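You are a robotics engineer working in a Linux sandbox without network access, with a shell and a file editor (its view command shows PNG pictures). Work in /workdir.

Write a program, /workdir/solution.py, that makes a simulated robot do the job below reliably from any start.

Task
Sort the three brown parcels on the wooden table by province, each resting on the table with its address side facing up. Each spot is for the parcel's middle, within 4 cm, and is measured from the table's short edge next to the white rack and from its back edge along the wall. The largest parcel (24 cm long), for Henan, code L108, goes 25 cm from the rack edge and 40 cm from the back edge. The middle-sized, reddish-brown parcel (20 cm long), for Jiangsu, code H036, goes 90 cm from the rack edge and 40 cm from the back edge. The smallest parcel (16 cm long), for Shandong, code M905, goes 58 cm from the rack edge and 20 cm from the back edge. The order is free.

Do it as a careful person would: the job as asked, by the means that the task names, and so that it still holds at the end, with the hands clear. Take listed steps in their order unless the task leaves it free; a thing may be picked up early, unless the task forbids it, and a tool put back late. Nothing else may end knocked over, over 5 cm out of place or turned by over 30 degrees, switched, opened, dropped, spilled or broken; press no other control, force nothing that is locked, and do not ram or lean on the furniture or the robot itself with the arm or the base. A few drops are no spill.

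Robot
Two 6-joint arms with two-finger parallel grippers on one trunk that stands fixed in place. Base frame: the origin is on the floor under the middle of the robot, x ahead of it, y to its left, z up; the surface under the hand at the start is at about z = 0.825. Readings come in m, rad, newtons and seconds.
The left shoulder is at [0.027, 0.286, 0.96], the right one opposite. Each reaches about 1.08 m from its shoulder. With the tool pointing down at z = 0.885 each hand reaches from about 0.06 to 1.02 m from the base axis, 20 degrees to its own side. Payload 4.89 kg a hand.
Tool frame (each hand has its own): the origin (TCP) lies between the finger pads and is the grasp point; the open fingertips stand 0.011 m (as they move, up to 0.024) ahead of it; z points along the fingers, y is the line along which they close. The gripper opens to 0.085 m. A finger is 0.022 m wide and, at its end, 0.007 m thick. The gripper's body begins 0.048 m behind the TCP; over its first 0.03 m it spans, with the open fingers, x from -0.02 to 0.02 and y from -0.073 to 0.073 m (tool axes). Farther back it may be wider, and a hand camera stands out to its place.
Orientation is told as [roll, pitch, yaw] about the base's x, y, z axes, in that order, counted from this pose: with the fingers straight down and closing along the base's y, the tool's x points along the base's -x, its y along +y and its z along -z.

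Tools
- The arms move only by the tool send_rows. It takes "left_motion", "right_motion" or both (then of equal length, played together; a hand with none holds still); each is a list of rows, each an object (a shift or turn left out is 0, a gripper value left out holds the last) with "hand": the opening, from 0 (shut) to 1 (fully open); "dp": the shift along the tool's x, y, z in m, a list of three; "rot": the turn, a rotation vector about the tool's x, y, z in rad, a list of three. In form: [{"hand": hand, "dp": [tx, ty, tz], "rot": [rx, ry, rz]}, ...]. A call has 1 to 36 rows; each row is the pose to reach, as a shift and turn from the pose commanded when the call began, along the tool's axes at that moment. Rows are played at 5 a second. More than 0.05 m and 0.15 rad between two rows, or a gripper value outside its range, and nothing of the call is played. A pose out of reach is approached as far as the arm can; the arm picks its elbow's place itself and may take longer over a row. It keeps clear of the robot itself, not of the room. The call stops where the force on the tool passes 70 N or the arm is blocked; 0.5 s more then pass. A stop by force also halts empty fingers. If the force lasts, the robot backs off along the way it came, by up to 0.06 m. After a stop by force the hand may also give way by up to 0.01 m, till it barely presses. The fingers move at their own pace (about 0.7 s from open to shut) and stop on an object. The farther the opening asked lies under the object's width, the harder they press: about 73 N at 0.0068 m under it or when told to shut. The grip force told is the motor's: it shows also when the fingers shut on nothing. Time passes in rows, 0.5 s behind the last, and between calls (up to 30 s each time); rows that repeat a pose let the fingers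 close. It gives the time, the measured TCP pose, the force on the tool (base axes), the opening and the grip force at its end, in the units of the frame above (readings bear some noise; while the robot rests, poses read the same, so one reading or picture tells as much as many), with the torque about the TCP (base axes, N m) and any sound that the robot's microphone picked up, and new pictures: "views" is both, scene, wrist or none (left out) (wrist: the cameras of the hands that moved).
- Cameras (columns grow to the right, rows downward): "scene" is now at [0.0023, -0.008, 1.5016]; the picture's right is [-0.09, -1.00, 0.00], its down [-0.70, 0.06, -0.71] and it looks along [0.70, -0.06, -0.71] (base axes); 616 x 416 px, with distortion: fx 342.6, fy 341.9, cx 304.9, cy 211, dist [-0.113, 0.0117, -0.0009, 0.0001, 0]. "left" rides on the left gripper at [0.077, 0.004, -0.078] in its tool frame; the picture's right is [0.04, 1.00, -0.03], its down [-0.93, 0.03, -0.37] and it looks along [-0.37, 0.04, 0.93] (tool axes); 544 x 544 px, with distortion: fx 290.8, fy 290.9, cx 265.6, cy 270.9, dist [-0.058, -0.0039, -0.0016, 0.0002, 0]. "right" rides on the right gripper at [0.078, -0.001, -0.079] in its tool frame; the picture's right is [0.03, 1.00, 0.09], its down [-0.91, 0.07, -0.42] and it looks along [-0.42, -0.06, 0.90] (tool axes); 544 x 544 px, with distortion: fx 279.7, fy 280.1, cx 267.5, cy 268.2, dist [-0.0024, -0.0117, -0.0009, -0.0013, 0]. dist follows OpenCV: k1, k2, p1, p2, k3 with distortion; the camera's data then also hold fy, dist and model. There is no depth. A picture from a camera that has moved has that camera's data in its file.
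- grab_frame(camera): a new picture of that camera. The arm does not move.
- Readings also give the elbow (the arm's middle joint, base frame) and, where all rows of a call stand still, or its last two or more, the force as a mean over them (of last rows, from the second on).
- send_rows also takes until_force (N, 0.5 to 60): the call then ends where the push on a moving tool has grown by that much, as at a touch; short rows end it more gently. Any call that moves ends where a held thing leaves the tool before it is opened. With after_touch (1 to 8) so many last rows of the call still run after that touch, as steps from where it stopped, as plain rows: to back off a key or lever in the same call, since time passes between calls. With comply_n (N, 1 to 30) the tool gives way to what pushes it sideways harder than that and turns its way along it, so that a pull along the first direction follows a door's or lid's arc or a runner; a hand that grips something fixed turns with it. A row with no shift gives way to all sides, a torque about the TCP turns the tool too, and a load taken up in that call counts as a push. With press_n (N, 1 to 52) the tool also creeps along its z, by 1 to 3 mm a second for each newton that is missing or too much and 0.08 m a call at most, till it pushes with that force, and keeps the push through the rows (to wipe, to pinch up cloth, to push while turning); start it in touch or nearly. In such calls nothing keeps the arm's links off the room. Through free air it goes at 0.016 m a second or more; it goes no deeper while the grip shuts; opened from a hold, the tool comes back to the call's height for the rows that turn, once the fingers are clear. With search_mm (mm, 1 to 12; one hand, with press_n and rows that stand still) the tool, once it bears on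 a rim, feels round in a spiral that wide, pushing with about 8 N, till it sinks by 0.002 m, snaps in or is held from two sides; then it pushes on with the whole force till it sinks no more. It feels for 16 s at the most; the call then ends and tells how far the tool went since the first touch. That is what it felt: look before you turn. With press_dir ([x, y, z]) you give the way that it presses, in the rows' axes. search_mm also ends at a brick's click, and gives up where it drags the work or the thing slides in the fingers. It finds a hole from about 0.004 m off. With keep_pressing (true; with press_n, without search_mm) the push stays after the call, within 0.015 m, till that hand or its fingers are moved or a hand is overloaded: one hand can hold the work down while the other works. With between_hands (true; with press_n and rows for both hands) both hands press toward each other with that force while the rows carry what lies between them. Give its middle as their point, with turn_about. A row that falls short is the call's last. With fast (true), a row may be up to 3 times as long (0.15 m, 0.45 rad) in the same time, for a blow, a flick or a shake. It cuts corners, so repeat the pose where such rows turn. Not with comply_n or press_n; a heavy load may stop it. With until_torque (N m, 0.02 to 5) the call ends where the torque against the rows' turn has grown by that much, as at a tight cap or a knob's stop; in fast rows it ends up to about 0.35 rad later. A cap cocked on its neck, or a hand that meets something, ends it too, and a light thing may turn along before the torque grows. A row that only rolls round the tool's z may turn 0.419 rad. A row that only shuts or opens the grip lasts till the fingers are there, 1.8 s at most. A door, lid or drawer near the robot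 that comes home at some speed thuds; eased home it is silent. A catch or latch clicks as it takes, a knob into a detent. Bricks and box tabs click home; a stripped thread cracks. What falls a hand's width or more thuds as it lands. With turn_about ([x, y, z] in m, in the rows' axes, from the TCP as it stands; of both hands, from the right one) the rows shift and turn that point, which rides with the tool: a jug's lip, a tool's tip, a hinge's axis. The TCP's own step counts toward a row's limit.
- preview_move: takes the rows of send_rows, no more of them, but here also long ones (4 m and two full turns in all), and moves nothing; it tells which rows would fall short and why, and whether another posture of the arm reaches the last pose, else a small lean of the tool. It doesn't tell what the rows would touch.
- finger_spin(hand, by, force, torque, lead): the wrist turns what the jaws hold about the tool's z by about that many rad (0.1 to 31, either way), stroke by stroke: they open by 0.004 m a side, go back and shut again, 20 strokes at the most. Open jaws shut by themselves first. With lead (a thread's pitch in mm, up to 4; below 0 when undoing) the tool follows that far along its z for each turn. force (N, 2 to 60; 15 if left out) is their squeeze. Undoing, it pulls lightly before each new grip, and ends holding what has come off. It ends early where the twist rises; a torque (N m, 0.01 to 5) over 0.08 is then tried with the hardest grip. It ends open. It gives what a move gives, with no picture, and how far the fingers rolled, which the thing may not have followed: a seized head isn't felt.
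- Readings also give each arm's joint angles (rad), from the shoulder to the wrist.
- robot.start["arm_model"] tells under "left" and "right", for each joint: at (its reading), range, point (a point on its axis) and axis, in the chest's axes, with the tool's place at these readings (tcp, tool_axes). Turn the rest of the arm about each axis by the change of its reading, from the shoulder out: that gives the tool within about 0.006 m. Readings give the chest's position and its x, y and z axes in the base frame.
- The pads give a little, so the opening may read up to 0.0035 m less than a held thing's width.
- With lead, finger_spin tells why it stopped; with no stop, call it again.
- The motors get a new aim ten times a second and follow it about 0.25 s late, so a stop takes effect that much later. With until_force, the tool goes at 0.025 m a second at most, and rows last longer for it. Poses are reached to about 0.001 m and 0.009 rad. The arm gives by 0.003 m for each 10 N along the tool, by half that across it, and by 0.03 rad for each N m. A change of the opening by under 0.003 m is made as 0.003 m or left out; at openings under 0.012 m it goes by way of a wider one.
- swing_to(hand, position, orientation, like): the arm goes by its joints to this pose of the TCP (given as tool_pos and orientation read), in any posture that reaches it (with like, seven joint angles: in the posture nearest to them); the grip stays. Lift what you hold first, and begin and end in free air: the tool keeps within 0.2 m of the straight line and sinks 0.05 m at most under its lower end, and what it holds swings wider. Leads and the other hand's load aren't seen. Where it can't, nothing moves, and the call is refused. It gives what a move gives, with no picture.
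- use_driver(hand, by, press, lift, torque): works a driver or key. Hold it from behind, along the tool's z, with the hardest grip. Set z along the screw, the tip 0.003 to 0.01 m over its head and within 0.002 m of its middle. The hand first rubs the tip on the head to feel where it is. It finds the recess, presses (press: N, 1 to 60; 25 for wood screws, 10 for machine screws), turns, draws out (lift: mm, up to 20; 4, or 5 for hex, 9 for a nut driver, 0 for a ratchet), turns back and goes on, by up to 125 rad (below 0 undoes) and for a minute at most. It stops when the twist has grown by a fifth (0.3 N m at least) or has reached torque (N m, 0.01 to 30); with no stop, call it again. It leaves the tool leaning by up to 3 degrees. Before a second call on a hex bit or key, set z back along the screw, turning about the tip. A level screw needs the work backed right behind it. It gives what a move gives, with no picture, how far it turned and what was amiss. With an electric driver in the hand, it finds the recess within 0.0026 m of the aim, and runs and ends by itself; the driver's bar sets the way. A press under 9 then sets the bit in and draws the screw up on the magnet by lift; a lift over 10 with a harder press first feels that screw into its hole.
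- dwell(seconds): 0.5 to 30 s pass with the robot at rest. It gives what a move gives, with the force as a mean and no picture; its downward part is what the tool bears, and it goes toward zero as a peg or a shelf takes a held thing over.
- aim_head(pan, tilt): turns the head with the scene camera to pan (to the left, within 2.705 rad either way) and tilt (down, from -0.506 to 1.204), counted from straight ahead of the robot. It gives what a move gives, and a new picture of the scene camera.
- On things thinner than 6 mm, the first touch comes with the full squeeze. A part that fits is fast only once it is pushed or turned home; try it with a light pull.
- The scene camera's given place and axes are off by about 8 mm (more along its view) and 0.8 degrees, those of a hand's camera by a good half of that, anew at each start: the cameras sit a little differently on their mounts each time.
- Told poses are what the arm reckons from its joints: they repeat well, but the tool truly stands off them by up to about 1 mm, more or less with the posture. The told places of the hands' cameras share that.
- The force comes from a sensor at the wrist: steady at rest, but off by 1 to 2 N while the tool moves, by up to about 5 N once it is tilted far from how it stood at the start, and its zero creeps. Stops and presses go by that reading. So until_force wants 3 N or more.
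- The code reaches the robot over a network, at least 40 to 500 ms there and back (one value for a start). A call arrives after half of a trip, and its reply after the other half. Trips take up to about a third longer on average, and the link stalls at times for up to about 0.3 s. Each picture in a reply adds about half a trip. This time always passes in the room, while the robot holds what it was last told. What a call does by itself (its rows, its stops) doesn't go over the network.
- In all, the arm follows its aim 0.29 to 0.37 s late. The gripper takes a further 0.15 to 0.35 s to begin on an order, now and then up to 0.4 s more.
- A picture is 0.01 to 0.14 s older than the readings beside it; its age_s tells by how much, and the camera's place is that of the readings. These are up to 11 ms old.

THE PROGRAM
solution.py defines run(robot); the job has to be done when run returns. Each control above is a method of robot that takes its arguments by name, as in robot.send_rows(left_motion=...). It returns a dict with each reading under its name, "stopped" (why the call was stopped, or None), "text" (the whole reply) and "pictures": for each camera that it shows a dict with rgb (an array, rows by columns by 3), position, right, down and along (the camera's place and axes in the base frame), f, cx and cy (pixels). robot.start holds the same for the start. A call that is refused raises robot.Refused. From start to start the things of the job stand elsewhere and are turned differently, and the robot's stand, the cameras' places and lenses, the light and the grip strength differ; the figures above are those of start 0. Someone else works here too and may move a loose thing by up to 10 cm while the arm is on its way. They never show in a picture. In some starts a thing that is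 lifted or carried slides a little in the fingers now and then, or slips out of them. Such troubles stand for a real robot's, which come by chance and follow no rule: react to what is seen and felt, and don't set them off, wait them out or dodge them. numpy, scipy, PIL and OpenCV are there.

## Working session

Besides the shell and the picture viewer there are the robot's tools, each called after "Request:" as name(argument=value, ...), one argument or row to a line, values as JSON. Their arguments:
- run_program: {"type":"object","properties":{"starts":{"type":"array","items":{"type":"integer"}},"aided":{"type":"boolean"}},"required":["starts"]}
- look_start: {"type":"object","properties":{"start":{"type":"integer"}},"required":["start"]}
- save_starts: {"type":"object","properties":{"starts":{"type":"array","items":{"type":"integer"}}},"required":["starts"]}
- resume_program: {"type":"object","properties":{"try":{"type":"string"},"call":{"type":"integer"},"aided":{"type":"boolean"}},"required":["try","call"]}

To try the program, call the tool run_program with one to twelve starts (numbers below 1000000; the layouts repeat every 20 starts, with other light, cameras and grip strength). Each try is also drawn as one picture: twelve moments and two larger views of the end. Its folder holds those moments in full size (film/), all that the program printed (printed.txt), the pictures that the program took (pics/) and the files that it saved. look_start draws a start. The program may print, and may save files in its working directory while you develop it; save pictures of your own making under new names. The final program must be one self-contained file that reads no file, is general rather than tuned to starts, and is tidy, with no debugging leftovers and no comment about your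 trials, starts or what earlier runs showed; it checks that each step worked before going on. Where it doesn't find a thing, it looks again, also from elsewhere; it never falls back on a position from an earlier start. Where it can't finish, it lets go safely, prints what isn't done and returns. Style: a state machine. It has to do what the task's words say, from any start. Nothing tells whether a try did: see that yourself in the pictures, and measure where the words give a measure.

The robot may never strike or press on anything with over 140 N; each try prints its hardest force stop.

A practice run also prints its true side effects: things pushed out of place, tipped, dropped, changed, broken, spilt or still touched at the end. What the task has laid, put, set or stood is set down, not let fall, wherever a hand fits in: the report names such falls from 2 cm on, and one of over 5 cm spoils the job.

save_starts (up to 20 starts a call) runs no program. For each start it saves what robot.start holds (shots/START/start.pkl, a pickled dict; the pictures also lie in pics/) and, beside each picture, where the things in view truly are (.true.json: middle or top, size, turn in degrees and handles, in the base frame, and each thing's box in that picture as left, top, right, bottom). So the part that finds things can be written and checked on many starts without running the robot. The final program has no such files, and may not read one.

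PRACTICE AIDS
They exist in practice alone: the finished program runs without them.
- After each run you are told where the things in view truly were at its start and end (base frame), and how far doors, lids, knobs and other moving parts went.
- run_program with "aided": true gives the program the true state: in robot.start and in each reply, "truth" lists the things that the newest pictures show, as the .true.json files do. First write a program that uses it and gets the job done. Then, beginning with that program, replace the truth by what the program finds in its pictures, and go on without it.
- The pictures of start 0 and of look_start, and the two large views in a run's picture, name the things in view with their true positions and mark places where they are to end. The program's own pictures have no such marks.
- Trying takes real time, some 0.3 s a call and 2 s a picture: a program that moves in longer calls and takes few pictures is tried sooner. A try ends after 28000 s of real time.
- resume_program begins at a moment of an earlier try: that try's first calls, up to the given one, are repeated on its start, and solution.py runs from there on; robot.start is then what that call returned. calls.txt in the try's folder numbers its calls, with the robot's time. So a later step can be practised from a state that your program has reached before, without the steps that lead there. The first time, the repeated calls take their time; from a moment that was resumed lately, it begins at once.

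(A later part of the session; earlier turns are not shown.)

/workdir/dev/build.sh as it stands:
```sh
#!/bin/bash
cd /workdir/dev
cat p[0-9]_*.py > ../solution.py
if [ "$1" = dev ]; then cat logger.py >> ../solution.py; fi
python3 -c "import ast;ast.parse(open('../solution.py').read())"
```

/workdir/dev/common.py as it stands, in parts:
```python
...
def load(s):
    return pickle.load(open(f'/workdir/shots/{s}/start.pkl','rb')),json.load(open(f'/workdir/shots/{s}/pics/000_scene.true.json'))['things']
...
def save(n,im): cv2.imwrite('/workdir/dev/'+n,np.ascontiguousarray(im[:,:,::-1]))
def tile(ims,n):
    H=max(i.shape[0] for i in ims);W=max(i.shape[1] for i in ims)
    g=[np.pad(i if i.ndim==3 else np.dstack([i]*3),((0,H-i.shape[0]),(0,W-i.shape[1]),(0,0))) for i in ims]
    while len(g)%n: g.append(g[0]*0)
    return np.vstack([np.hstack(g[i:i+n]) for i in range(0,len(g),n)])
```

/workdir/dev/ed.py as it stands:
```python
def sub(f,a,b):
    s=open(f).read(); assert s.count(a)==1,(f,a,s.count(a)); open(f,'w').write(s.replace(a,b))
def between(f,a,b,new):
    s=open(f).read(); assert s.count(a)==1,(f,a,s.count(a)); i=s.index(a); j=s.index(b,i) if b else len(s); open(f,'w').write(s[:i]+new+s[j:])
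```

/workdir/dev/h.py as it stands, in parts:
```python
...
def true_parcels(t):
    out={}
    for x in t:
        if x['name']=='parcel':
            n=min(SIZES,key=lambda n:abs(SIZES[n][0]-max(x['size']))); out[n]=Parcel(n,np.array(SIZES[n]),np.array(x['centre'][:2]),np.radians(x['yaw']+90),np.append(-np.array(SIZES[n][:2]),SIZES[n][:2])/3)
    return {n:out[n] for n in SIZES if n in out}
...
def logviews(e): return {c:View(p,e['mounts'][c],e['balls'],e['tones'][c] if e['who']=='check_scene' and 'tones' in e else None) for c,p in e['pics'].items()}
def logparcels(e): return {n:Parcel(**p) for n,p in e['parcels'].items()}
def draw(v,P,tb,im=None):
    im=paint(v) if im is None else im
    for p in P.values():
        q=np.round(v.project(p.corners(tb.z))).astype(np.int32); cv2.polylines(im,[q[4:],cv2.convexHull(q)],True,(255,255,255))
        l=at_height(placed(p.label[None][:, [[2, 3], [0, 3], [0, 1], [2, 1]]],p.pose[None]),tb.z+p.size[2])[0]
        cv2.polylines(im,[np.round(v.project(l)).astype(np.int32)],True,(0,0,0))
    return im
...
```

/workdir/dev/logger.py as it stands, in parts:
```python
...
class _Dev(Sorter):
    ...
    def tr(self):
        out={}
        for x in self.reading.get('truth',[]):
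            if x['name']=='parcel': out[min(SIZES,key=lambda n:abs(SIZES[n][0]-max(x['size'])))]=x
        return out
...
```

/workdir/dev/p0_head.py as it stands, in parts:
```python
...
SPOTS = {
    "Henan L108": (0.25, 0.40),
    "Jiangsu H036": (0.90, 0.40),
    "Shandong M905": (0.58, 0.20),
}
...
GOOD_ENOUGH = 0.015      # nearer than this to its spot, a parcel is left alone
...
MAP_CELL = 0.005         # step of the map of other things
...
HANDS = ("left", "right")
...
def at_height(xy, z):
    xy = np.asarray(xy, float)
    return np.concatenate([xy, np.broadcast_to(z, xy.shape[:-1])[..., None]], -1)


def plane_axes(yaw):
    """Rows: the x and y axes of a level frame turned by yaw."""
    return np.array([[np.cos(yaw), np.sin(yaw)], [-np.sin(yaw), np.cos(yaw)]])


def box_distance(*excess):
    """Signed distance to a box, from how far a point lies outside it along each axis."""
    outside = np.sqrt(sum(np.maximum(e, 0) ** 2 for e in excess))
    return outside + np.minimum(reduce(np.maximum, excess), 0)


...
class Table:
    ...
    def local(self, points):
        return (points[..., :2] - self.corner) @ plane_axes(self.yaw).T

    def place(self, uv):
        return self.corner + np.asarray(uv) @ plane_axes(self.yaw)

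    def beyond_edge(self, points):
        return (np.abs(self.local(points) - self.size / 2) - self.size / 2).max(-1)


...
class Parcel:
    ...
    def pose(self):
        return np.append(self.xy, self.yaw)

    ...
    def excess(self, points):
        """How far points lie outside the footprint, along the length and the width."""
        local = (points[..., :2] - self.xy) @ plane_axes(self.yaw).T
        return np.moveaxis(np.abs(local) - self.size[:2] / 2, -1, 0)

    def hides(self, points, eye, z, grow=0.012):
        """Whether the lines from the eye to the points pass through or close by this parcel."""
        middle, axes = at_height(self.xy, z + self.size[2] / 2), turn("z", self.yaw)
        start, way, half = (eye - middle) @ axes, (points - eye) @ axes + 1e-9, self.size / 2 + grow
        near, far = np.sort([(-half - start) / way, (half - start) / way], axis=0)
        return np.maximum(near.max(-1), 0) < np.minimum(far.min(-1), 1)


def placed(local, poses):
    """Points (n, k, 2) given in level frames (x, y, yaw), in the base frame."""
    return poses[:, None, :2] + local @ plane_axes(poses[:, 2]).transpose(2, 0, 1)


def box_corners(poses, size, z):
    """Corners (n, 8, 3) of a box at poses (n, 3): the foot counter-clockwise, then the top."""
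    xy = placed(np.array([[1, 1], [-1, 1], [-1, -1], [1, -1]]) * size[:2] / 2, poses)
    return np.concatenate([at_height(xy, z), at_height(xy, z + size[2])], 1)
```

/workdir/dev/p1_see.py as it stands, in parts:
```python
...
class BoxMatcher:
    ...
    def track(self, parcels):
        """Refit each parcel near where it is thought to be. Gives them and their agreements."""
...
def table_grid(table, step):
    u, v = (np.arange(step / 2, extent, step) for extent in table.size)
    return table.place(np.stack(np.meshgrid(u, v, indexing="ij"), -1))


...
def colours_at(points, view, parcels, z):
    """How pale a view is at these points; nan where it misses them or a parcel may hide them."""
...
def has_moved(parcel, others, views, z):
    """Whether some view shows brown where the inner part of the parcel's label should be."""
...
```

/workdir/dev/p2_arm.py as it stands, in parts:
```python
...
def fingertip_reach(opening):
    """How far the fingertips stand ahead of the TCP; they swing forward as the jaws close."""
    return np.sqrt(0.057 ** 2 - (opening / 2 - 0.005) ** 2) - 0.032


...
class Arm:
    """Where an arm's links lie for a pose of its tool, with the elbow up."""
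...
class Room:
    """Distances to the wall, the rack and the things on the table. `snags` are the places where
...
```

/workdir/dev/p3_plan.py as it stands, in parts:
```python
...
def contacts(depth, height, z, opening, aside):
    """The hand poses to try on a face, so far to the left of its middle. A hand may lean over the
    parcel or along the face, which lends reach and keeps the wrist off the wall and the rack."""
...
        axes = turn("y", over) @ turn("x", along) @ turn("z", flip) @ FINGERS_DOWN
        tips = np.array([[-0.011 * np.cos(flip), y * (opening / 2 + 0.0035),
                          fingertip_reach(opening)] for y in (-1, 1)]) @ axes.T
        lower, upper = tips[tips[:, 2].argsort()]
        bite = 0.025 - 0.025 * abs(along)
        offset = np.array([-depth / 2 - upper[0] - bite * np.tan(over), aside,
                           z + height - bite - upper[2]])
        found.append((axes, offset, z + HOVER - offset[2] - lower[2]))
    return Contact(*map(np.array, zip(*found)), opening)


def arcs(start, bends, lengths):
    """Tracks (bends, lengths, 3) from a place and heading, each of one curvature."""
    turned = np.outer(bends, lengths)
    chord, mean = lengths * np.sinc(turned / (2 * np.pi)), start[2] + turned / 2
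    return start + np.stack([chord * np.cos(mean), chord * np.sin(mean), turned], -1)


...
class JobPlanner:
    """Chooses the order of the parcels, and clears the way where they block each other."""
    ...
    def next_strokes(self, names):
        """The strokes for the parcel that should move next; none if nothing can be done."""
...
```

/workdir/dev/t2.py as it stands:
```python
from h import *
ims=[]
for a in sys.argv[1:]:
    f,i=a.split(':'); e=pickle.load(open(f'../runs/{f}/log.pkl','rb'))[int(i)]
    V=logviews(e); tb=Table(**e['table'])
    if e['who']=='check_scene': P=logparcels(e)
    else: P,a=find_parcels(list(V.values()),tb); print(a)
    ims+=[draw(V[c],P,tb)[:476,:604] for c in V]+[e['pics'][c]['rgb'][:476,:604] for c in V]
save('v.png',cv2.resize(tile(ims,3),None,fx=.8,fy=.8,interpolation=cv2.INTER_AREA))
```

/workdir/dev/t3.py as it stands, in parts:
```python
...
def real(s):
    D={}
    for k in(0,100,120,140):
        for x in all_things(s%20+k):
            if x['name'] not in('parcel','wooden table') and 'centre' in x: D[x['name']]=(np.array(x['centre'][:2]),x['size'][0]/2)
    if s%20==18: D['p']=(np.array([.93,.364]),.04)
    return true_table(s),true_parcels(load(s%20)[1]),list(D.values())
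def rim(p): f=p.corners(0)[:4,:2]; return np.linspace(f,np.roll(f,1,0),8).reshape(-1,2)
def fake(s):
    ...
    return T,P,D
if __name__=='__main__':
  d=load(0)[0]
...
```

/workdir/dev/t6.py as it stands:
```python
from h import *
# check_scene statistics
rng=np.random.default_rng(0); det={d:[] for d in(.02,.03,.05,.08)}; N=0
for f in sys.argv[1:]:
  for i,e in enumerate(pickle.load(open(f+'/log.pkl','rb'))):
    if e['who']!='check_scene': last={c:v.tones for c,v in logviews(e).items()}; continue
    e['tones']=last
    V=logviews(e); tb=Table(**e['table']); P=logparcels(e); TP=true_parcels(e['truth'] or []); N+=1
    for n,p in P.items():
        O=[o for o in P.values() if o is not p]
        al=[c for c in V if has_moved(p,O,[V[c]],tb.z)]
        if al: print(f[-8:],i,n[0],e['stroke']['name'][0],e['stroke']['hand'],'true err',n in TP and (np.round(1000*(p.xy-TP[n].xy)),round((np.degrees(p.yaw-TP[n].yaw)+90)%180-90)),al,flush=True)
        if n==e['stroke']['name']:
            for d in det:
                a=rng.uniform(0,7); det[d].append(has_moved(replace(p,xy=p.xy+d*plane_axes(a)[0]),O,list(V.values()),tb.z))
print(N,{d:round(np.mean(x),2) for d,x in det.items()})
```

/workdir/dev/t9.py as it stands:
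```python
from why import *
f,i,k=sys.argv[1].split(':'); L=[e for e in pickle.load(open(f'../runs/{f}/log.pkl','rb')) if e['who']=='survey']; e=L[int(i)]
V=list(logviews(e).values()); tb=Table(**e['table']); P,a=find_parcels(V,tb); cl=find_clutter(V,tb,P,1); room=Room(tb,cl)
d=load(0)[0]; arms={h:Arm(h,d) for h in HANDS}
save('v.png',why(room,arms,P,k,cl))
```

```bash
cd /workdir/dev && export OMP_NUM_THREADS=1 && cat > e.py <<'EOF'
from ed import *
f='p3_plan.py'
sub(f,'''    found = []
    for flip, over, along in product((0, np.pi), (0, 0.21, 0.42), (0, -0.2, 0.2, -0.38, 0.38)):''','''    found, leans = [], np.array([0, 0.5, 1, -0.5, -1]) * (0.5 if aside else 0.4)
    for flip, over, along in product((0, np.pi), leans[:3], leans):''')
EOF
python3 e.py; python3 t9.py 018_start13:6:J
cat > t10.py <<'EOF'
from t3 import *
from why import why
HT={56:.23,26:.19,40:.10}
def hull(T,P,discs):
    g=at_height(table_grid(T,MAP_CELL),T.z); eyes=[np.array([0,0,1.5])]+[at_height(T.place(T.size/2+[s*.28,.21]),T.z+.61) for s in(1,-1)]
    wood=np.zeros(g.shape[:2],bool); some=wood.copy()
    for e in eyes:
        hid=np.any([p.hides(g,e,T.z) for p in P.values()],0); b=np.zeros_like(hid)
        for c,r in discs:
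            H=HT[min(HT,key=lambda k:abs(k-1000*r))]; w=(e-g)[...,:2]*H/(e[2]-T.z); t=np.clip(((c-g[...,:2])*w).sum(-1)/(w*w).sum(-1),0,1)
            b|=np.linalg.norm(g[...,:2]+t[...,None]*w-c,axis=-1)<r+.003
        wood|=~hid&~b; some|=~hid&b
    return ndimage.binary_opening(~wood&some&(T.beyond_edge(g)<-.01),np.ones((4,4)))
def physics(T,p,s,rho,others,discs):
    c=s.contact; tr=np.vstack([arcs(s.track[0],[0.],np.array([-s.gap]))[0],s.track]); x=p.pose.copy()
    k=np.linspace(0,len(tr)-1,5*len(tr)); tr=np.stack([np.interp(k,np.arange(len(tr)),tr[:,i]) for i in range(3)],1)
    face=round((tr[0,2]-x[2])/(np.pi/2)); dep,wid=np.roll(p.size[:2],face)
    tips=np.array([[0,y*(c.opening/2+.0035),fingertip_reach(c.opening)-.01] for y in(-1,1)])@c.axes.T+c.offset; loc=np.array([[-dep/2,y] for y in tips[:,1]]); worst=1
    def imp(pt,n,d):
        r=pt-x[:2]; m=r[0]*n[1]-r[1]*n[0]; l=d/(1+m*m/rho**2); x[:2]+=l*n; x[2]+=l*m/rho**2
    for t in tr:
        F=placed(loc[None],t[None])[0]
        for _ in range(4):
            for f in F:
                A=plane_axes(x[2]+face*np.pi/2); q=A@(f-x[:2])
                if q[0]>-dep/2 and abs(q[1])<wid/2: imp(f,A[0],q[0]+dep/2)
            for q in box_corners(x[None],p.size,0)[0,:4,:2]:
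                v=T.local(q)[1]+.004
                if v<0: imp(q,plane_axes(T.yaw)[1],-v)
        p=replace(p,xy=x[:2].copy(),yaw=x[2])
        worst=min([worst]+[box_distance(*p.excess(c_))-r for c_,r in discs])
    return p,worst
def shove(T,P,D,rng):
    for _ in range(300):
        n=rng.choice(list(P)); p=replace(P[n],xy=P[n].xy+rng.uniform(.04,.1)*plane_axes(rng.uniform(0,7))[0])
        if T.beyond_edge(rim(p)).max()<0 and all(box_distance(*o.excess(rim(p))).min()>.01 for o in P.values() if o.name!=n) and all(box_distance(*p.excess(c))>r+.01 for c,r in D): return {**P,n:p}
def trial(s,arms):
    rng=np.random.default_rng(s); T,P,D=real(s) if s<1000 else fake(s)
    if 100<=s<1000: P=shove(T,P,D,rng)
    bias=rng.normal(size=2)*.003; out=''; nud=NUD; k=rng.uniform(.7,1.05); worst=1
    for it in range(30):
        E={n:replace(p,xy=p.xy+bias+rng.normal(size=2)*.001,yaw=p.yaw+np.radians(b+rng.normal())) for (n,p),b in zip(P.items(),(-3.5,0,2))}
        todo=[n for n in P if np.linalg.norm(E[n].xy-T.place(SPOTS[n]))>GOOD_ENOUGH]
        if not todo: return 'ok',it,round(1000*worst),out
        cl=hull(T,E,D); room=Room(T,cl)
        S=JobPlanner(room,arms,E,nud).next_strokes(todo)
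        if not S:
            if all(np.linalg.norm(E[n].xy-T.place(SPOTS[n]))<.03 for n in P): return 'ok',it,round(1000*worst),out
            if not nud: nud=True; out+=' N'; continue
            pickle.dump((vars(T),{n:vars(p) for n,p in E.items()},cl,todo),open(f'/tmp/stuck{s}.pkl','wb'))
            return 'STUCK',it,round(1000*worst),out+str([n[0] for n in todo])
        st=S[0]; p=P[st.name]; P=dict(P)
        P[st.name],w=physics(T,p,st,k*p.size[0]/2,None,D); worst=min(worst,w)
        out+=' %s%s%d/%d'%(st.name[0],'n' if st.contact.opening<.03 else '',100*np.linalg.norm((st.track[-1]-st.track[0])[:2]),np.degrees(st.track[-1,2]-st.track[0,2]))
    return 'LOOP',it,round(1000*worst),out
NUD=False
if __name__=='__main__':
  d=load(0)[0]; arms={h:Arm(h,d) for h in HANDS}; NUD=len(sys.argv)>2
  for s in eval(sys.argv[1]):
    t0=time.time(); print(s,*trial(s,arms),'t%d'%(time.time()-t0),flush=True)
EOF
(python3 t10.py "range(13,100,20)" > a.txt & python3 t10.py "range(13,100,20)" n > b.txt; wait); cat a.txt b.txt
```

```text
uv [0.99942353 0.10716981] yaw 21.92109719392026 room [0.01036068]
heading 22: l#14 clear 9 slack 77 n 0 | l#14 clear -5 slack 69 n 0 | l#4 clear 57 slack 92 n 0 | 
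heading 112: l#22 clear -8 slack -8 n 0 | l#28 clear -11 slack 36 n 0 | l#22 clear -25 slack -7 n 0 | 
heading 202: l#28 clear -34 slack -32 n 0 | l#7 clear -25 slack 178 n 0 | l#27 clear -27 slack 91 n 0 | 
heading 292: l#1 clear 57 slack 66 n 4 | l#3 clear 57 slack 83 n 0 | l#2 clear 33 slack 69 n 0 | 
inf 0
13 ok 7 15  H11/9 H22/0 J17/34 J1/-1 J28/-28 S7/0 S4/0 t13
33 ok 7 13  H10/8 H22/2 J17/34 S8/0 S4/-5 N J28/-26 t12
53 ok 6 26  H10/8 H22/5 J16/31 J28/-25 S8/0 S4/-5 t13
73 ok 6 40  H11/9 H23/17 J14/28 J28/-23 S4/0 S8/-20 t12
93 ok 11 15  J16/31 H10/8 H22/7 J1/-2 S8/0 S4/-5 N Jn1/3 Jn1/-3 Jn1/5 J27/-41 t9
13 ok 7 15  H11/9 H22/0 J17/34 Jn1/-3 J28/-26 S7/0 S4/0 t32
33 ok 8 13  H10/8 H22/2 J17/34 Jn1/3 Jn1/5 J28/-50 S8/0 S4/-5 t29
53 ok 6 26  H10/8 H22/5 J16/31 J28/-25 S8/0 S4/-5 t31
73 ok 6 40  H11/9 H23/17 J14/28 J28/-23 S4/0 S8/-20 t29
93 STUCK 6 16  J16/31 H10/8 H22/7 Jn1/-3 S8/0 S4/-5['J'] t21
```

```bash
cd /workdir/dev && export OMP_NUM_THREADS=1 && ./build.sh dev && (nohup python3 t10.py "range(100,260,2)" > a.txt 2>&1 &) ; (nohup python3 t10.py "range(101,260,2)" > b.txt 2>&1 &)
```

```text
(no output)
```

Request:
run_program(
  starts=[7,8,9,10,14,15,16,19],
  aided=true,
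)

```text
start 7: the program ran to its end; ended at 263 s after 110 calls; force stops 0; side effects: none; picture: runs/019_start7/film.png
truly, at the start (base frame, m): parcel middle [0.645, -0.378, 0.82], turned 98.0 degrees; wooden table top [0.598, 0.031, 0.764], turned -85.0 degrees; parcel middle [0.644, 0.096, 0.824], turned 28.0 degrees; parcel middle [0.333, -0.101, 0.802], turned -141.0 degrees
truly, at the end (base frame, m): parcel middle [0.594, -0.319, 0.82], turned 94.0 degrees; wooden table top [0.598, 0.031, 0.764], turned -85.0 degrees; parcel middle [0.521, 0.325, 0.824], turned 29.0 degrees; parcel middle [0.751, 0.023, 0.802], turned 178.0 degrees
  t44 est H(0,-2,-5) J(1,4,0) S(-3,3,1) -> H r 5cm/0 tilt0 cpu1 end H(0,-7,0) F2
  t94 est H(0,-1,-6) J(1,4,0) S(-3,3,1) -> H r 5cm/9 tilt11 cpu1 end H(-4,0,0) F1
  t128 est H(0,-3,-7) J(1,4,0) S(-3,3,1) -> J l 25cm/0 tilt0 cpu1 end J(2,1,0) F1
  t174 est H(-2,0,-2) J(4,2,0) S(-3,3,1) -> S l 39cm/-44 tilt0 cpu0 end S(0,7,0) F2
  t228 est H(-2,0,-3) J(3,3,0) S(0,2,1) -> S l 4cm/0 tilt0 cpu0 end S(0,0,0) F1
  t262 est H(-2,0,-2) J(3,3,0) S(0,2,2) 
Henan L108: address up, 0.9 cm from its spot
Jiangsu H036: address up, 0.3 cm from its spot
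Shandong M905: address up, 0.1 cm from its spot

start 8: the program ran to its end; ended at 314 s after 135 calls; force stops 0; side effects: none; picture: runs/019_start8/film.png
truly, at the start (base frame, m): parcel middle [0.784, -0.186, 0.806], turned -28.0 degrees; wooden table top [0.621, 0.01, 0.75], turned -87.0 degrees; parcel middle [0.585, 0.463, 0.81], turned -55.0 degrees; parcel middle [0.44, 0.029, 0.788], turned -146.0 degrees; pen pot middle [0.878, 0.309, 0.799], turned -103.0 degrees; roll of bin bags middle [0.865, 0.49, 0.845], turned 24.0 degrees; kitchen roll middle [0.856, -0.5, 0.865], turned 74.0 degrees
truly, at the end (base frame, m): parcel middle [0.593, -0.338, 0.806], turned -30.0 degrees; wooden table top [0.621, 0.01, 0.75], turned -87.0 degrees; parcel middle [0.563, 0.306, 0.81], turned -44.0 degrees; parcel middle [0.774, -0.01, 0.788], turned 166.0 degrees
  t45 est H(0,2,-3) J(1,1,0) S(-2,4,2) -> H r 24cm/-38 tilt0 cpu2 APPROACH: Henan L108 is not where it was expected
  t68 est H(0,1,-2) J(2,3,0) S(-1,4,1) -> H r 16cm/0 tilt0 cpu3 end H(3,-2,0) F3
  t128 est H(-1,0,-2) J(3,2,0) S(-1,4,1) -> H r 5cm/4 tilt11 cpu2 end H(0,-2,0) F4
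  t161 est H(0,0,-2) J(2,2,0) S(-1,3,1) -> J l 10cm/0 tilt0 cpu0 end J(3,1,0) F2
  t196 est H(0,0,-2) J(1,3,0) S(-1,4,1) -> J l 11cm/10 tilt0 cpu0 end J(-3,1,0) F4
  t231 est H(0,0,-2) J(0,3,0) S(-1,3,1) -> S l 11cm/0 tilt0 cpu0 end S(0,0,0) F0
  t265 est H(0,0,-2) J(0,2,0) S(-1,3,1) -> S l 27cm/-51 tilt0 cpu0 end S(0,7,0) F1
  t313 est H(0,0,-3) J(0,3,0) S(0,2,2) 
Henan L108: address up, 0.4 cm from its spot
Jiangsu H036: address up, 0.4 cm from its spot
Shandong M905: address up, 0.5 cm from its spot

start 9: the program ran to its end; ended at 207 s after 98 calls; force stops 0; side effects: none; picture: runs/019_start9/film.png
truly, at the start (base frame, m): parcel middle [0.786, -0.326, 0.803], turned 153.0 degrees; wooden table top [0.617, 0.051, 0.747], turned -85.0 degrees; parcel middle [0.438, 0.297, 0.807], turned 36.0 degrees; parcel middle [0.402, -0.111, 0.784], turned -93.0 degrees; kitchen roll middle [0.808, 0.293, 0.862], turned -94.0 degrees; roll of bin bags middle [0.708, 0.513, 0.842], turned -45.0 degrees; pen pot middle [0.882, -0.118, 0.796], turned 51.0 degrees
truly, at the end (base frame, m): parcel middle [0.596, -0.304, 0.803], turned 152.0 degrees; wooden table top [0.617, 0.051, 0.747], turned -85.0 degrees; parcel middle [0.542, 0.358, 0.807], turned 18.0 degrees; parcel middle [0.76, 0.049, 0.784], turned -49.0 degrees
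  t45 est H(1,-6,-3) J(-1,-4,0) S(-2,-3,1) -> J l 11cm/-22 tilt0 cpu1 end J(0,-15,-4) F2
  t85 est H(1,-6,-3) J(0,-4,0) S(-2,-3,0) -> S l 40cm/48 tilt0 cpu0 end S(11,-9,5) F1
  t142 est H(0,-5,-3) J(0,-5,0) S(-2,-6,-1) -> H r 17cm/0 tilt11 cpu0 end H(-3,-5,0) F3
  t178 est H(0,-6,-3) J(0,-5,0) S(-2,-6,-1) -> H r 7cm/6 tilt0 cpu0 end H(6,-2,0) F2
  t207 est H(-1,-6,-4) J(0,-5,0) S(-1,-6,-1) 
Henan L108: address up, 0.9 cm from its spot
Jiangsu H036: address up, 1.4 cm from its spot
Shandong M905: address up, 1.4 cm from its spot

start 10: the program ran to its end; ended at 278 s after 125 calls; force stops 0; side effects: none; picture: runs/019_start10/film.png
truly, at the start (base frame, m): parcel middle [0.701, -0.28, 0.809], turned 20.0 degrees; wooden table top [0.635, -0.094, 0.753], turned -95.0 degrees; parcel middle [0.759, 0.265, 0.813], turned -123.0 degrees; parcel middle [0.367, 0.113, 0.791], turned 54.0 degrees; roll of bin bags middle [0.751, -0.597, 0.848], turned 156.0 degrees
truly, at the end (base frame, m): parcel middle [0.556, -0.435, 0.809], turned 21.0 degrees; wooden table top [0.635, -0.094, 0.753], turned -95.0 degrees; parcel middle [0.604, 0.213, 0.813], turned -114.0 degrees; parcel middle [0.777, -0.123, 0.791], turned 55.0 degrees
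  t45 est H(-9,-2,-1) J(-6,-1,0) S(-10,0,1) -> H r 17cm/0 tilt0 cpu3 end H(0,-1,0) F0
  t87 est H(-8,-2,-1) J(-5,-2,0) S(-9,0,1) -> H r 10cm/3 tilt0 cpu0 end H(-7,-2,0) F1
  t120 est H(-8,-2,0) J(-6,-1,0) S(-9,0,1) -> J l 11cm/0 tilt0 cpu0 end J(-3,2,0) F0
  t156 est H(-8,-2,0) J(-6,-2,0) S(-9,0,1) -> J l 9cm/9 tilt0 cpu0 end J(-1,-2,0) F1
  t191 est H(-8,-2,-1) J(-7,-2,0) S(-9,0,1) -> S l 40cm/7 tilt0 cpu0 end S(-4,-8,0) F1
  t243 est H(-7,-3,-1) J(-7,-2,0) S(-9,0,1) -> S l 8cm/-10 tilt0 cpu0 end S(-1,-1,0) F1
  t277 est H(-7,-2,-1) J(-7,-2,0) S(-9,-1,1) 
Henan L108: address up, 0.1 cm from its spot
Jiangsu H036: address up, 0.5 cm from its spot
Shandong M905: address up, 0.8 cm from its spot

start 14: the program ran to its end; ended at 309 s after 138 calls; force stops 0; side effects: none; picture: runs/019_start14/film.png
truly, at the start (base frame, m): parcel middle [0.665, -0.255, 0.819], turned -168.0 degrees; wooden table top [0.658, 0.001, 0.763], turned -89.0 degrees; parcel middle [0.768, 0.375, 0.823], turned 60.0 degrees; parcel middle [0.379, 0.109, 0.8], turned -13.0 degrees; pen pot middle [0.888, -0.245, 0.812], turned -8.0 degrees; kitchen roll middle [0.903, -0.426, 0.878], turned -23.0 degrees; roll of bin bags middle [0.881, 0.524, 0.858], turned 102.0 degrees
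truly, at the end (base frame, m): parcel middle [0.612, -0.345, 0.819], turned -173.0 degrees; wooden table top [0.658, 0.001, 0.763], turned -89.0 degrees; parcel middle [0.605, 0.305, 0.823], turned 95.0 degrees; parcel middle [0.812, -0.012, 0.8], turned -17.0 degrees
  t44 est H(-3,-2,-2) J(2,0,0) S(-2,0,2) -> H r 8cm/0 tilt0 cpu0 end H(-1,0,0) F3
  t79 est H(0,-1,-1) J(3,0,0) S(-2,0,2) -> H r 6cm/0 tilt0 cpu0 end H(0,-2,0) F2
  t128 est H(-3,0,-2) J(3,0,0) S(-2,0,1) -> J l 7cm/0 tilt0 cpu0 APPROACH: Jiangsu H036 is not where it was expected
  t148 est H(-2,-4,-2) J(6,0,0) S(-1,0,1) -> J l 13cm/0 tilt0 cpu0 end J(4,-2,0) F1
  t184 est H(-2,-4,-2) J(2,0,0) S(-1,0,1) -> J l 19cm/37 tilt0 cpu0 end J(3,-2,2) F2
  t228 est H(-2,-4,-2) J(1,0,-1) S(-2,0,1) -> S l 40cm/-8 tilt0 cpu0 end S(0,-1,0) F0
  t277 est H(-2,-4,-3) J(0,0,0) S(-1,-1,2) -> S l 4cm/0 tilt0 cpu0 end S(0,-1,0) F0
  t308 est H(-2,-4,-2) J(0,0,0) S(-1,-1,2) 
Henan L108: address up, 0.4 cm from its spot
Jiangsu H036: address up, 0.3 cm from its spot
Shandong M905: address up, 0.2 cm from its spot

start 15: the program ran to its end; ended at 346 s after 148 calls; force stops 0; side effects: none; picture: runs/019_start15/film.png
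truly, at the start (base frame, m): parcel middle [0.696, -0.328, 0.803], turned -103.0 degrees; wooden table top [0.626, -0.111, 0.746], turned -96.0 degrees; parcel middle [0.816, -0.032, 0.807], turned 86.0 degrees; parcel middle [0.447, -0.141, 0.784], turned 47.0 degrees; roll of bin bags middle [0.622, 0.36, 0.841], turned -13.0 degrees; kitchen roll middle [0.833, -0.619, 0.861], turned -129.0 degrees
truly, at the end (base frame, m): parcel middle [0.541, -0.448, 0.803], turned -133.0 degrees; wooden table top [0.626, -0.111, 0.746], turned -96.0 degrees; parcel middle [0.607, 0.21, 0.807], turned 76.0 degrees; parcel middle [0.772, -0.14, 0.784], turned 96.0 degrees
  t47 est H(-3,2,-1) J(-1,2,1) S(0,2,1) -> H r 5cm/-9 tilt0 cpu4 end H(4,3,-3) F2
  t89 est H(-2,3,-2) J(0,2,1) S(-1,3,1) -> H r 16cm/-19 tilt0 cpu3 end H(0,1,0) F2
  t134 est H(0,4,-1) J(0,2,1) S(0,3,1) -> J l 20cm/0 tilt16 cpu1 end J(-2,0,1) F3
  t181 est H(-1,4,-1) J(-2,0,1) S(0,2,1) -> J l 22cm/-9 tilt31 cpu0 end J(0,-8,2) F3
  t228 est H(0,4,-1) J(-1,-2,0) S(0,2,1) -> S l 10cm/0 tilt0 cpu0 end S(26,-22,4) F1
  t263 est H(0,4,-1) J(-1,-2,0) S(-2,2,1) -> S l 30cm/50 tilt0 cpu0 end S(2,-17,4) F1
  t312 est H(0,4,-1) J(-1,-2,0) S(-5,2,2) -> S r 2cm/2 tilt0 cpu0 end S(-5,0,0) F1
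  t345 est H(0,3,-1) J(0,-2,0) S(-4,3,0) 
Henan L108: address up, 0.2 cm from its spot
Jiangsu H036: address up, 0.7 cm from its spot
Shandong M905: address up, 0.5 cm from its spot

start 16: the program ran to its end; ended at 179 s after 88 calls; force stops 0; side effects: none; picture: runs/019_start16/film.png
truly, at the start (base frame, m): parcel middle [0.724, -0.384, 0.809], turned -79.0 degrees; wooden table top [0.686, -0.053, 0.753], turned -90.0 degrees; parcel middle [0.865, 0.38, 0.813], turned -39.0 degrees; parcel middle [0.595, -0.01, 0.791], turned 157.0 degrees
truly, at the end (base frame, m): parcel middle [0.623, -0.397, 0.809], turned -80.0 degrees; wooden table top [0.686, -0.053, 0.753], turned -90.0 degrees; parcel middle [0.627, 0.245, 0.813], turned -81.0 degrees; parcel middle [0.825, -0.065, 0.791], turned 172.0 degrees
  t32 est H(-9,-2,-3) J(-7,0,0) S(-8,-2,2) -> H r 9cm/3 tilt0 cpu0 end H(0,-2,0) F4
  t67 est H(-8,-1,-2) J(-8,0,0) S(-9,-2,2) -> J l 26cm/-42 tilt11 cpu0 end J(-1,12,0) F1
  t110 est H(-8,-1,-2) J(-9,-3,0) S(-9,-2,2) -> J l 0cm/0 tilt0 cpu0 end J(-9,-1,0) F2
  t138 est H(-8,-1,-2) J(-8,-2,-1) S(-9,-3,2) -> S l 24cm/12 tilt0 cpu0 end S(0,-7,0) F0
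  t178 est H(-8,-1,-2) J(-6,-3,0) S(-9,-1,2) 
Henan L108: address up, 0.8 cm from its spot
Jiangsu H036: address up, 0.9 cm from its spot
Shandong M905: address up, 1.0 cm from its spot

start 19: the program ran to its end; ended at 403 s after 179 calls; force stops 0; side effects: none; picture: runs/019_start19/film.png
truly, at the start (base frame, m): parcel middle [0.668, -0.126, 0.807], turned -173.0 degrees; wooden table top [0.6, -0.017, 0.75], turned -91.0 degrees; parcel middle [0.439, 0.352, 0.811], turned -96.0 degrees; parcel middle [0.345, 0.178, 0.788], turned -77.0 degrees
truly, at the end (base frame, m): parcel middle [0.545, -0.369, 0.807], turned -159.0 degrees; wooden table top [0.6, -0.017, 0.75], turned -91.0 degrees; parcel middle [0.555, 0.281, 0.811], turned -97.0 degrees; parcel middle [0.752, -0.037, 0.788], turned -123.0 degrees
  t35 est H(-3,0,-1) J(0,0,0) S(-6,0,2) -> H r 20cm/0 tilt0 cpu2 end H(0,0,0) F6
  t79 est H(0,-2,-5) J(0,0,0) S(-5,0,2) -> J l 12cm/0 tilt0 cpu1 end J(0,0,0) F2
  t126 est H(-1,-1,-4) J(0,1,0) S(-5,0,2) -> H r 13cm/23 tilt0 cpu1 end H(6,-11,1) F4
  t177 est H(-2,0,-1) J(1,0,0) S(-5,0,2) -> S l 16cm/0 tilt0 cpu1 end S(-6,-2,0) F1
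  t215 est H(-2,-1,-1) J(0,1,0) S(-2,-1,2) -> H r 1cm/0 tilt0 cpu0 end H(0,0,0) F4
  t257 est H(-2,-1,-1) J(1,1,0) S(-2,-1,2) -> J l 5cm/0 tilt0 cpu0 end J(1,0,0) F1
  t287 est H(-2,-1,-2) J(-4,0,0) S(-2,-1,2) -> S l 34cm/-51 tilt0 cpu0 end S(12,16,0) F1
  t341 est H(-2,-1,-1) J(-3,0,0) S(-1,0,1) -> S l 2cm/-2 tilt0 cpu0 end S(0,0,0) F1
  t373 est H(-2,-1,-1) J(-1,0,0) S(-1,0,1) -> S l 3cm/0 tilt0 cpu0 end S(0,-2,0) F1
  t403 est H(-2,-1,-1) J(0,0,0) S(0,0,2) 
Henan L108: address up, 0.5 cm from its spot
Jiangsu H036: address up, 0.1 cm from its spot
Shandong M905: address up, 0.3 cm from its spot
```

```bash
cd /workdir/dev; wc -l a.txt b.txt; cat a.txt b.txt | awk '$2!="ok" || $3>10 || $4<8 || / N /'
```

```text
  80 a.txt
  54 b.txt
 134 total
106 ok 8 60  H12/10 H19/29 S11/0 S13/16 N Jn5/12 J4/4 J26/3 t4
113 ok 8 20  H17/-29 J15/31 S6/0 S5/-13 N Jn1/3 Jn1/5 J29/-45 t10
```

```bash
cd /workdir/dev && export OMP_NUM_THREADS=1; python3 - <<'EOF'
from h import *
for i,e in enumerate(pickle.load(open('../runs/019_start15/log.pkl','rb'))):
    T=true_parcels(e['truth'] or []); n='Shandong M905'
    if n in T and e['parcels'] and 14<i<26: print(i,e['who'],e['time'],e['stroke'] and e['stroke']['name'][0],T[n].xy,round(np.degrees(T[n].yaw)),e['parcels'][n]['xy'].round(3))
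EOF
sleep 200; wc -l a.txt b.txt; cat a.txt b.txt | awk '$2!="ok" || $3>10 || $4<8 || / N /'; tail -3 b.txt
```

```text
15 check_scene 203.7 J [ 0.447 -0.141] 137 [ 0.446 -0.138]
16 check_scene 212.5 J [ 0.447 -0.141] 137 [ 0.446 -0.138]
17 survey 227.6 J [ 0.447 -0.141] 137 [ 0.446 -0.138]
18 check_scene 240.0 S [ 0.447 -0.141] 137 [ 0.447 -0.138]
19 check_scene 246.3 S [ 0.444 -0.083] 136 [ 0.447 -0.138]
20 survey 263.2 S [ 0.487 -0.037] 134 [ 0.514 -0.06 ]
21 check_scene 274.8 S [ 0.487 -0.037] 134 [ 0.485 -0.035]
22 check_scene 280.9 S [ 0.487 -0.037] 134 [ 0.485 -0.035]
23 check_scene 289.9 S [ 0.608 -0.104] 158 [ 0.605 -0.113]
24 check_scene 298.2 S [ 0.743 -0.118] 181 [ 0.744 -0.139]
25 survey 311.8 S [ 0.77  -0.121] 181 [ 0.772 -0.139]
  80 a.txt
  80 b.txt
 160 total
106 ok 8 60  H12/10 H19/29 S11/0 S13/16 N Jn5/12 J4/4 J26/3 t4
113 ok 8 20  H17/-29 J15/31 S6/0 S5/-13 N Jn1/3 Jn1/5 J29/-45 t10
255 ok 6 30  J13/0 J22/42 S10/0 H14/0 H13/-4 S27/43 t12
257 ok 5 96  J8/0 J19/34 S16/0 H22/1 S24/42 t7
259 ok 7 1000  H14/0 J12/0 H12/15 S16/0 J5/-5 S33/-50 S2/-5 t10
```

```bash
cd /workdir/dev && export OMP_NUM_THREADS=1; python3 t2.py 019_start15:19; (nohup python3 t10.py "range(1000,1120,2)" > a.txt 2>&1 &) ; python3 t6.py ../runs/019_* ../runs/018_*
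```

```text
_start14 9 J J left true err (array([-84.,  -6.]), 0) ['scene', 'left', 'right']
9_start8 3 H H right true err (array([56., 49.]), -3) ['scene', 'left', 'right']
185 {0.02: np.float64(0.04), 0.03: np.float64(0.31), 0.05: np.float64(0.75), 0.08: np.float64(0.9)}
```

View /workdir/dev/v.png

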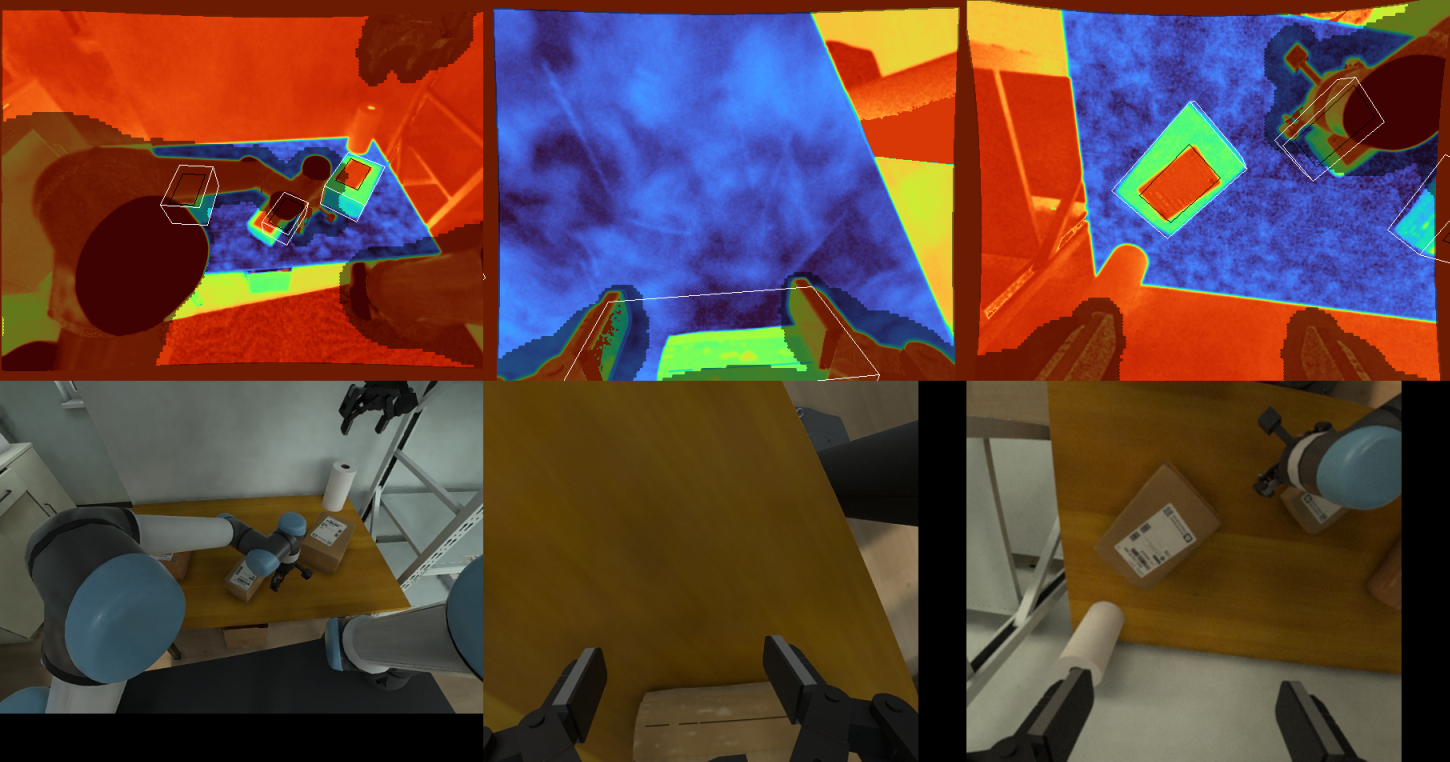

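```bash
cd /workdir/dev && export OMP_NUM_THREADS=1; cat > t11.py <<'EOF'
from h import *
for f in sys.argv[1:]:
  out=[]
  for i,e in enumerate(pickle.load(open(f+'/log.pkl','rb'))):
    if e['who']=='survey': V0=logviews(e); continue
    if e['who']!='check_scene': continue
    V=logviews(e); tb=Table(**e['table']); P=logparcels(e); cells=at_height(table_grid(tb,MAP_CELL),tb.z); r=[]
    G=[replace(p,size=p.size+[.02,.02,0]) for p in P.values()]
    for c in V:
        if c==e['stroke']['hand']: continue
        m=(colours_at(cells,V0[c],[],tb.z)<.15)&(colours_at(cells,V[c],G,tb.z)>.25)
        r.append(int(ndimage.binary_opening(m,np.ones((3,3))).sum()))
    p=P[e['stroke']['name']]; h=p.size[:2]/2-.02
    g=np.stack(np.meshgrid(*np.linspace(-h,h,15).T),-1).reshape(1,-1,2); pts=at_height(placed(g,p.pose[None]),tb.z+p.size[2])
    w=[int((colours_at(pts,v,[o for o in P.values() if o is not p],tb.z)<.1).sum()) for v in V.values()]
    if max(r+w): out.append((i,r,w))
  print(f[-8:],out,flush=True)
EOF
python3 t11.py ../runs/019_* ../runs/018_* ../runs/013_*
```

```text
_start10 []
_start14 [(3, [30, 0], [0, 0, 0]), (4, [9, 0], [0, 0, 0]), (9, [0, 0], [11, 28, 0])]
_start15 [(19, [68, 0], [0, 0, 16]), (23, [18, 0], [0, 0, 0])]
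_start16 [(14, [186, 0], [0, 0, 0])]
_start19 []
9_start7 [(11, [12, 0], [0, 0, 0])]
9_start8 [(3, [0, 142], [26, 38, 50])]
9_start9 [(8, [9, 0], [0, 0, 0])]
_start11 [(17, [99, 0], [0, 0, 0]), (18, [42, 0], [0, 0, 0])]
_start12 []
_start13 []
8_start5 [(24, [55, 0], [0, 0, 0]), (26, [72, 0], [0, 0, 0])]
3_start1 [(3, [156, 148], [32, 19, 64]), (7, [0, 0], [7, 5, 0])]
_start13 [(3, [205, 0], [53, 0, 83]), (21, [12, 0], [0, 0, 0])]
3_start2 []
3_start3 [(21, [0, 0], [0, 0, 3])]
3_start4 [(10, [24, 0], [0, 82, 0])]
3_start5 [(14, [0, 0], [0, 1, 0]), (34, [0, 0], [0, 0, 1]), (35, [0, 0], [0, 0, 1])]
```

```bash
cd /workdir/dev && export OMP_NUM_THREADS=1; cat > e.py <<'EOF'
from ed import *
between('p1_see.py','def has_moved(','def find_clutter','''def has_moved(parcel, others, views, z):
    """Whether some view shows wood well within the parcel's top, or brown well within its label."""
    def shows(low, high, palest, share):
        inner = np.linspace(low + 0.02, high - 0.02, 15)
        grid = np.stack(np.meshgrid(*inner.T), -1).reshape(1, -1, 2)
        points = at_height(placed(grid, parcel.pose[None]), top)
        return any((colours_at(points, view, others, z) < palest).mean() > share
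                   for view in views if view.position[2] > top + 0.06)

    half, top = parcel.size[:2] / 2, z + parcel.size[2]
    return shows(-half, half, 0.1, 0.04) or (
        parcel.label_is_up and shows(parcel.label[:2], parcel.label[2:], 0.55, 0.1))


''')
EOF
python3 e.py; python3 t6.py ../runs/019_* ../runs/018_* ../runs/013_*; python3 - <<'EOF'
from h import *
ims=[]
for a in ('019_start16:14','018_start11:17','018_start5:26'):
    f,i=a.split(':'); e=pickle.load(open(f'../runs/{f}/log.pkl','rb'))[int(i)]
    ims.append(draw(logviews(e)['scene'],logparcels(e),Table(**e['table'])))
save('v.png',cv2.resize(tile(ims,3),None,fx=.7,fy=.7))
EOF
cat a.txt | awk '$2!="ok" || $3>10 || $4<8 || / N /'; wc -l a.txt
```

```text
_start14 9 J J left true err (array([-84.,  -6.]), 0) ['scene', 'left', 'right']
_start15 19 S S left true err (array([  3., -55.]), 3) ['right']
9_start8 3 H H right true err (array([56., 49.]), -3) ['scene', 'left', 'right']
3_start1 3 H H right true err (array([-14., -89.]), -3) ['scene', 'left', 'right']
_start13 3 H H right true err (array([  0., -99.]), -6) ['scene', 'right']
3_start4 10 J J left true err (array([93., -7.]), -1) ['left']
291 {0.02: np.float64(0.1), 0.03: np.float64(0.45), 0.05: np.float64(0.81), 0.08: np.float64(0.87)}
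1026 ok 21 106  H5/9 H2/2 H1/1 H2/4 H4/0 H7/12 H2/0 H2/4 H2/0 H4/0 H4/7 H2/4 H4/0 H4/7 H4/7 H4/7 H4/7 H32/22 J9/18 S4/0 S29/36 t73
60 a.txt
```

View /workdir/dev/v.png

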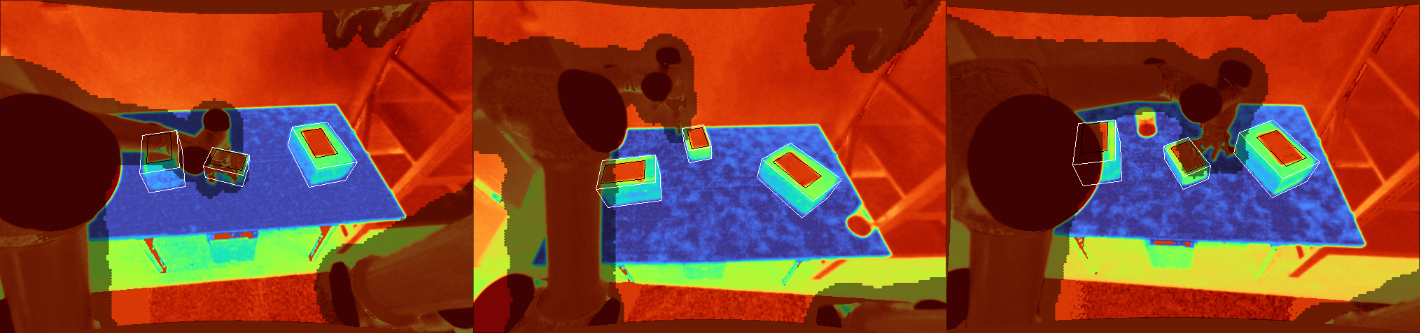

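```bash
cd /workdir/dev && export OMP_NUM_THREADS=1; python3 - <<'EOF'
from t10 import *
d=load(0)[0]; arms={h:Arm(h,d) for h in HANDS}; ims=[]
T,P,D=fake(1026); cl=hull(T,P,D); ims.append(why(Room(T,cl),arms,P,'H',cl))
T,P,D=real(13); cl=hull(T,P,D); ims.append(why(Room(T,cl),arms,P,'J',cl)); print([T.local(c) for c,r in D])
T,P,cl,todo=pickle.load(open('/tmp/stuck93.pkl','rb')); T=Table(**T); P={n:Parcel(**p) for n,p in P.items()}; ims.append(why(Room(T,cl),arms,P,'J',cl))
save('v.png',np.hstack(ims))
EOF
```

```text
uv [0.39755863 0.15199095] yaw -80.60316160945673 room [0.03144443]
heading 279: r#0 clear 57 slack 232 n 11 | r#0 clear 57 slack 230 n 1 | r#0 clear 57 slack 221 n 4 | 
heading 9: r#29 clear 47 slack 197 n 114 | r#14 clear 11 slack 128 n 4 | r#28 clear 56 slack 250 n 4 | 
heading 99: r#26 clear -11 slack 43 n 0 | r#27 clear 1 slack 41 n 4 | r#27 clear -15 slack 60 n 0 | 
heading 189: r#0 clear 57 slack 84 n 37 | r#0 clear 57 slack 164 n 5 | r#2 clear 41 slack 112 n 4 | 
1.6385534598329177 2
uv [0.82410464 0.08591482] yaw -1.0000000000000013 room [0.02463654]
heading 359: l#4 clear 30 slack 31 n 54 | l#4 clear 8 slack 14 n 1 | l#4 clear 57 slack 88 n 3 | 
heading 89: l#25 clear -30 slack -31 n 0 | l#29 clear -27 slack -23 n 0 | l#27 clear -24 slack -10 n 0 | 
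heading 179: l#12 clear 26 slack 67 n 64 | l#6 clear 57 slack 72 n 4 | l#12 clear 5 slack 46 n 1 | 
heading 269: l#3 clear 57 slack 58 n 6 | l#4 clear 57 slack 62 n 1 | l#0 clear 57 slack 58 n 1 | 
2.2729902317527495 2
[array([1.14691099, 0.17164148])]
uv [0.98890669 0.12651102] yaw 24.867133760433262 room [0.00861553]
heading 25: l#9 clear 23 slack 63 n 0 | l#9 clear 9 slack 54 n 0 | l#4 clear 57 slack 92 n 0 | 
heading 115: l#26 clear -1 slack 34 n 0 | l#29 clear 2 slack 20 n 0 | l#22 clear -8 slack 5 n 0 | 
heading 205: l#12 clear -31 slack 127 n 0 | l#11 clear -3 slack 117 n 0 | l#11 clear -36 slack 47 n 0 | 
heading 295: l#0 clear 57 slack 98 n 12 | l#0 clear 57 slack 60 n 1 | l#2 clear 57 slack 74 n 1 | 
inf 0
```

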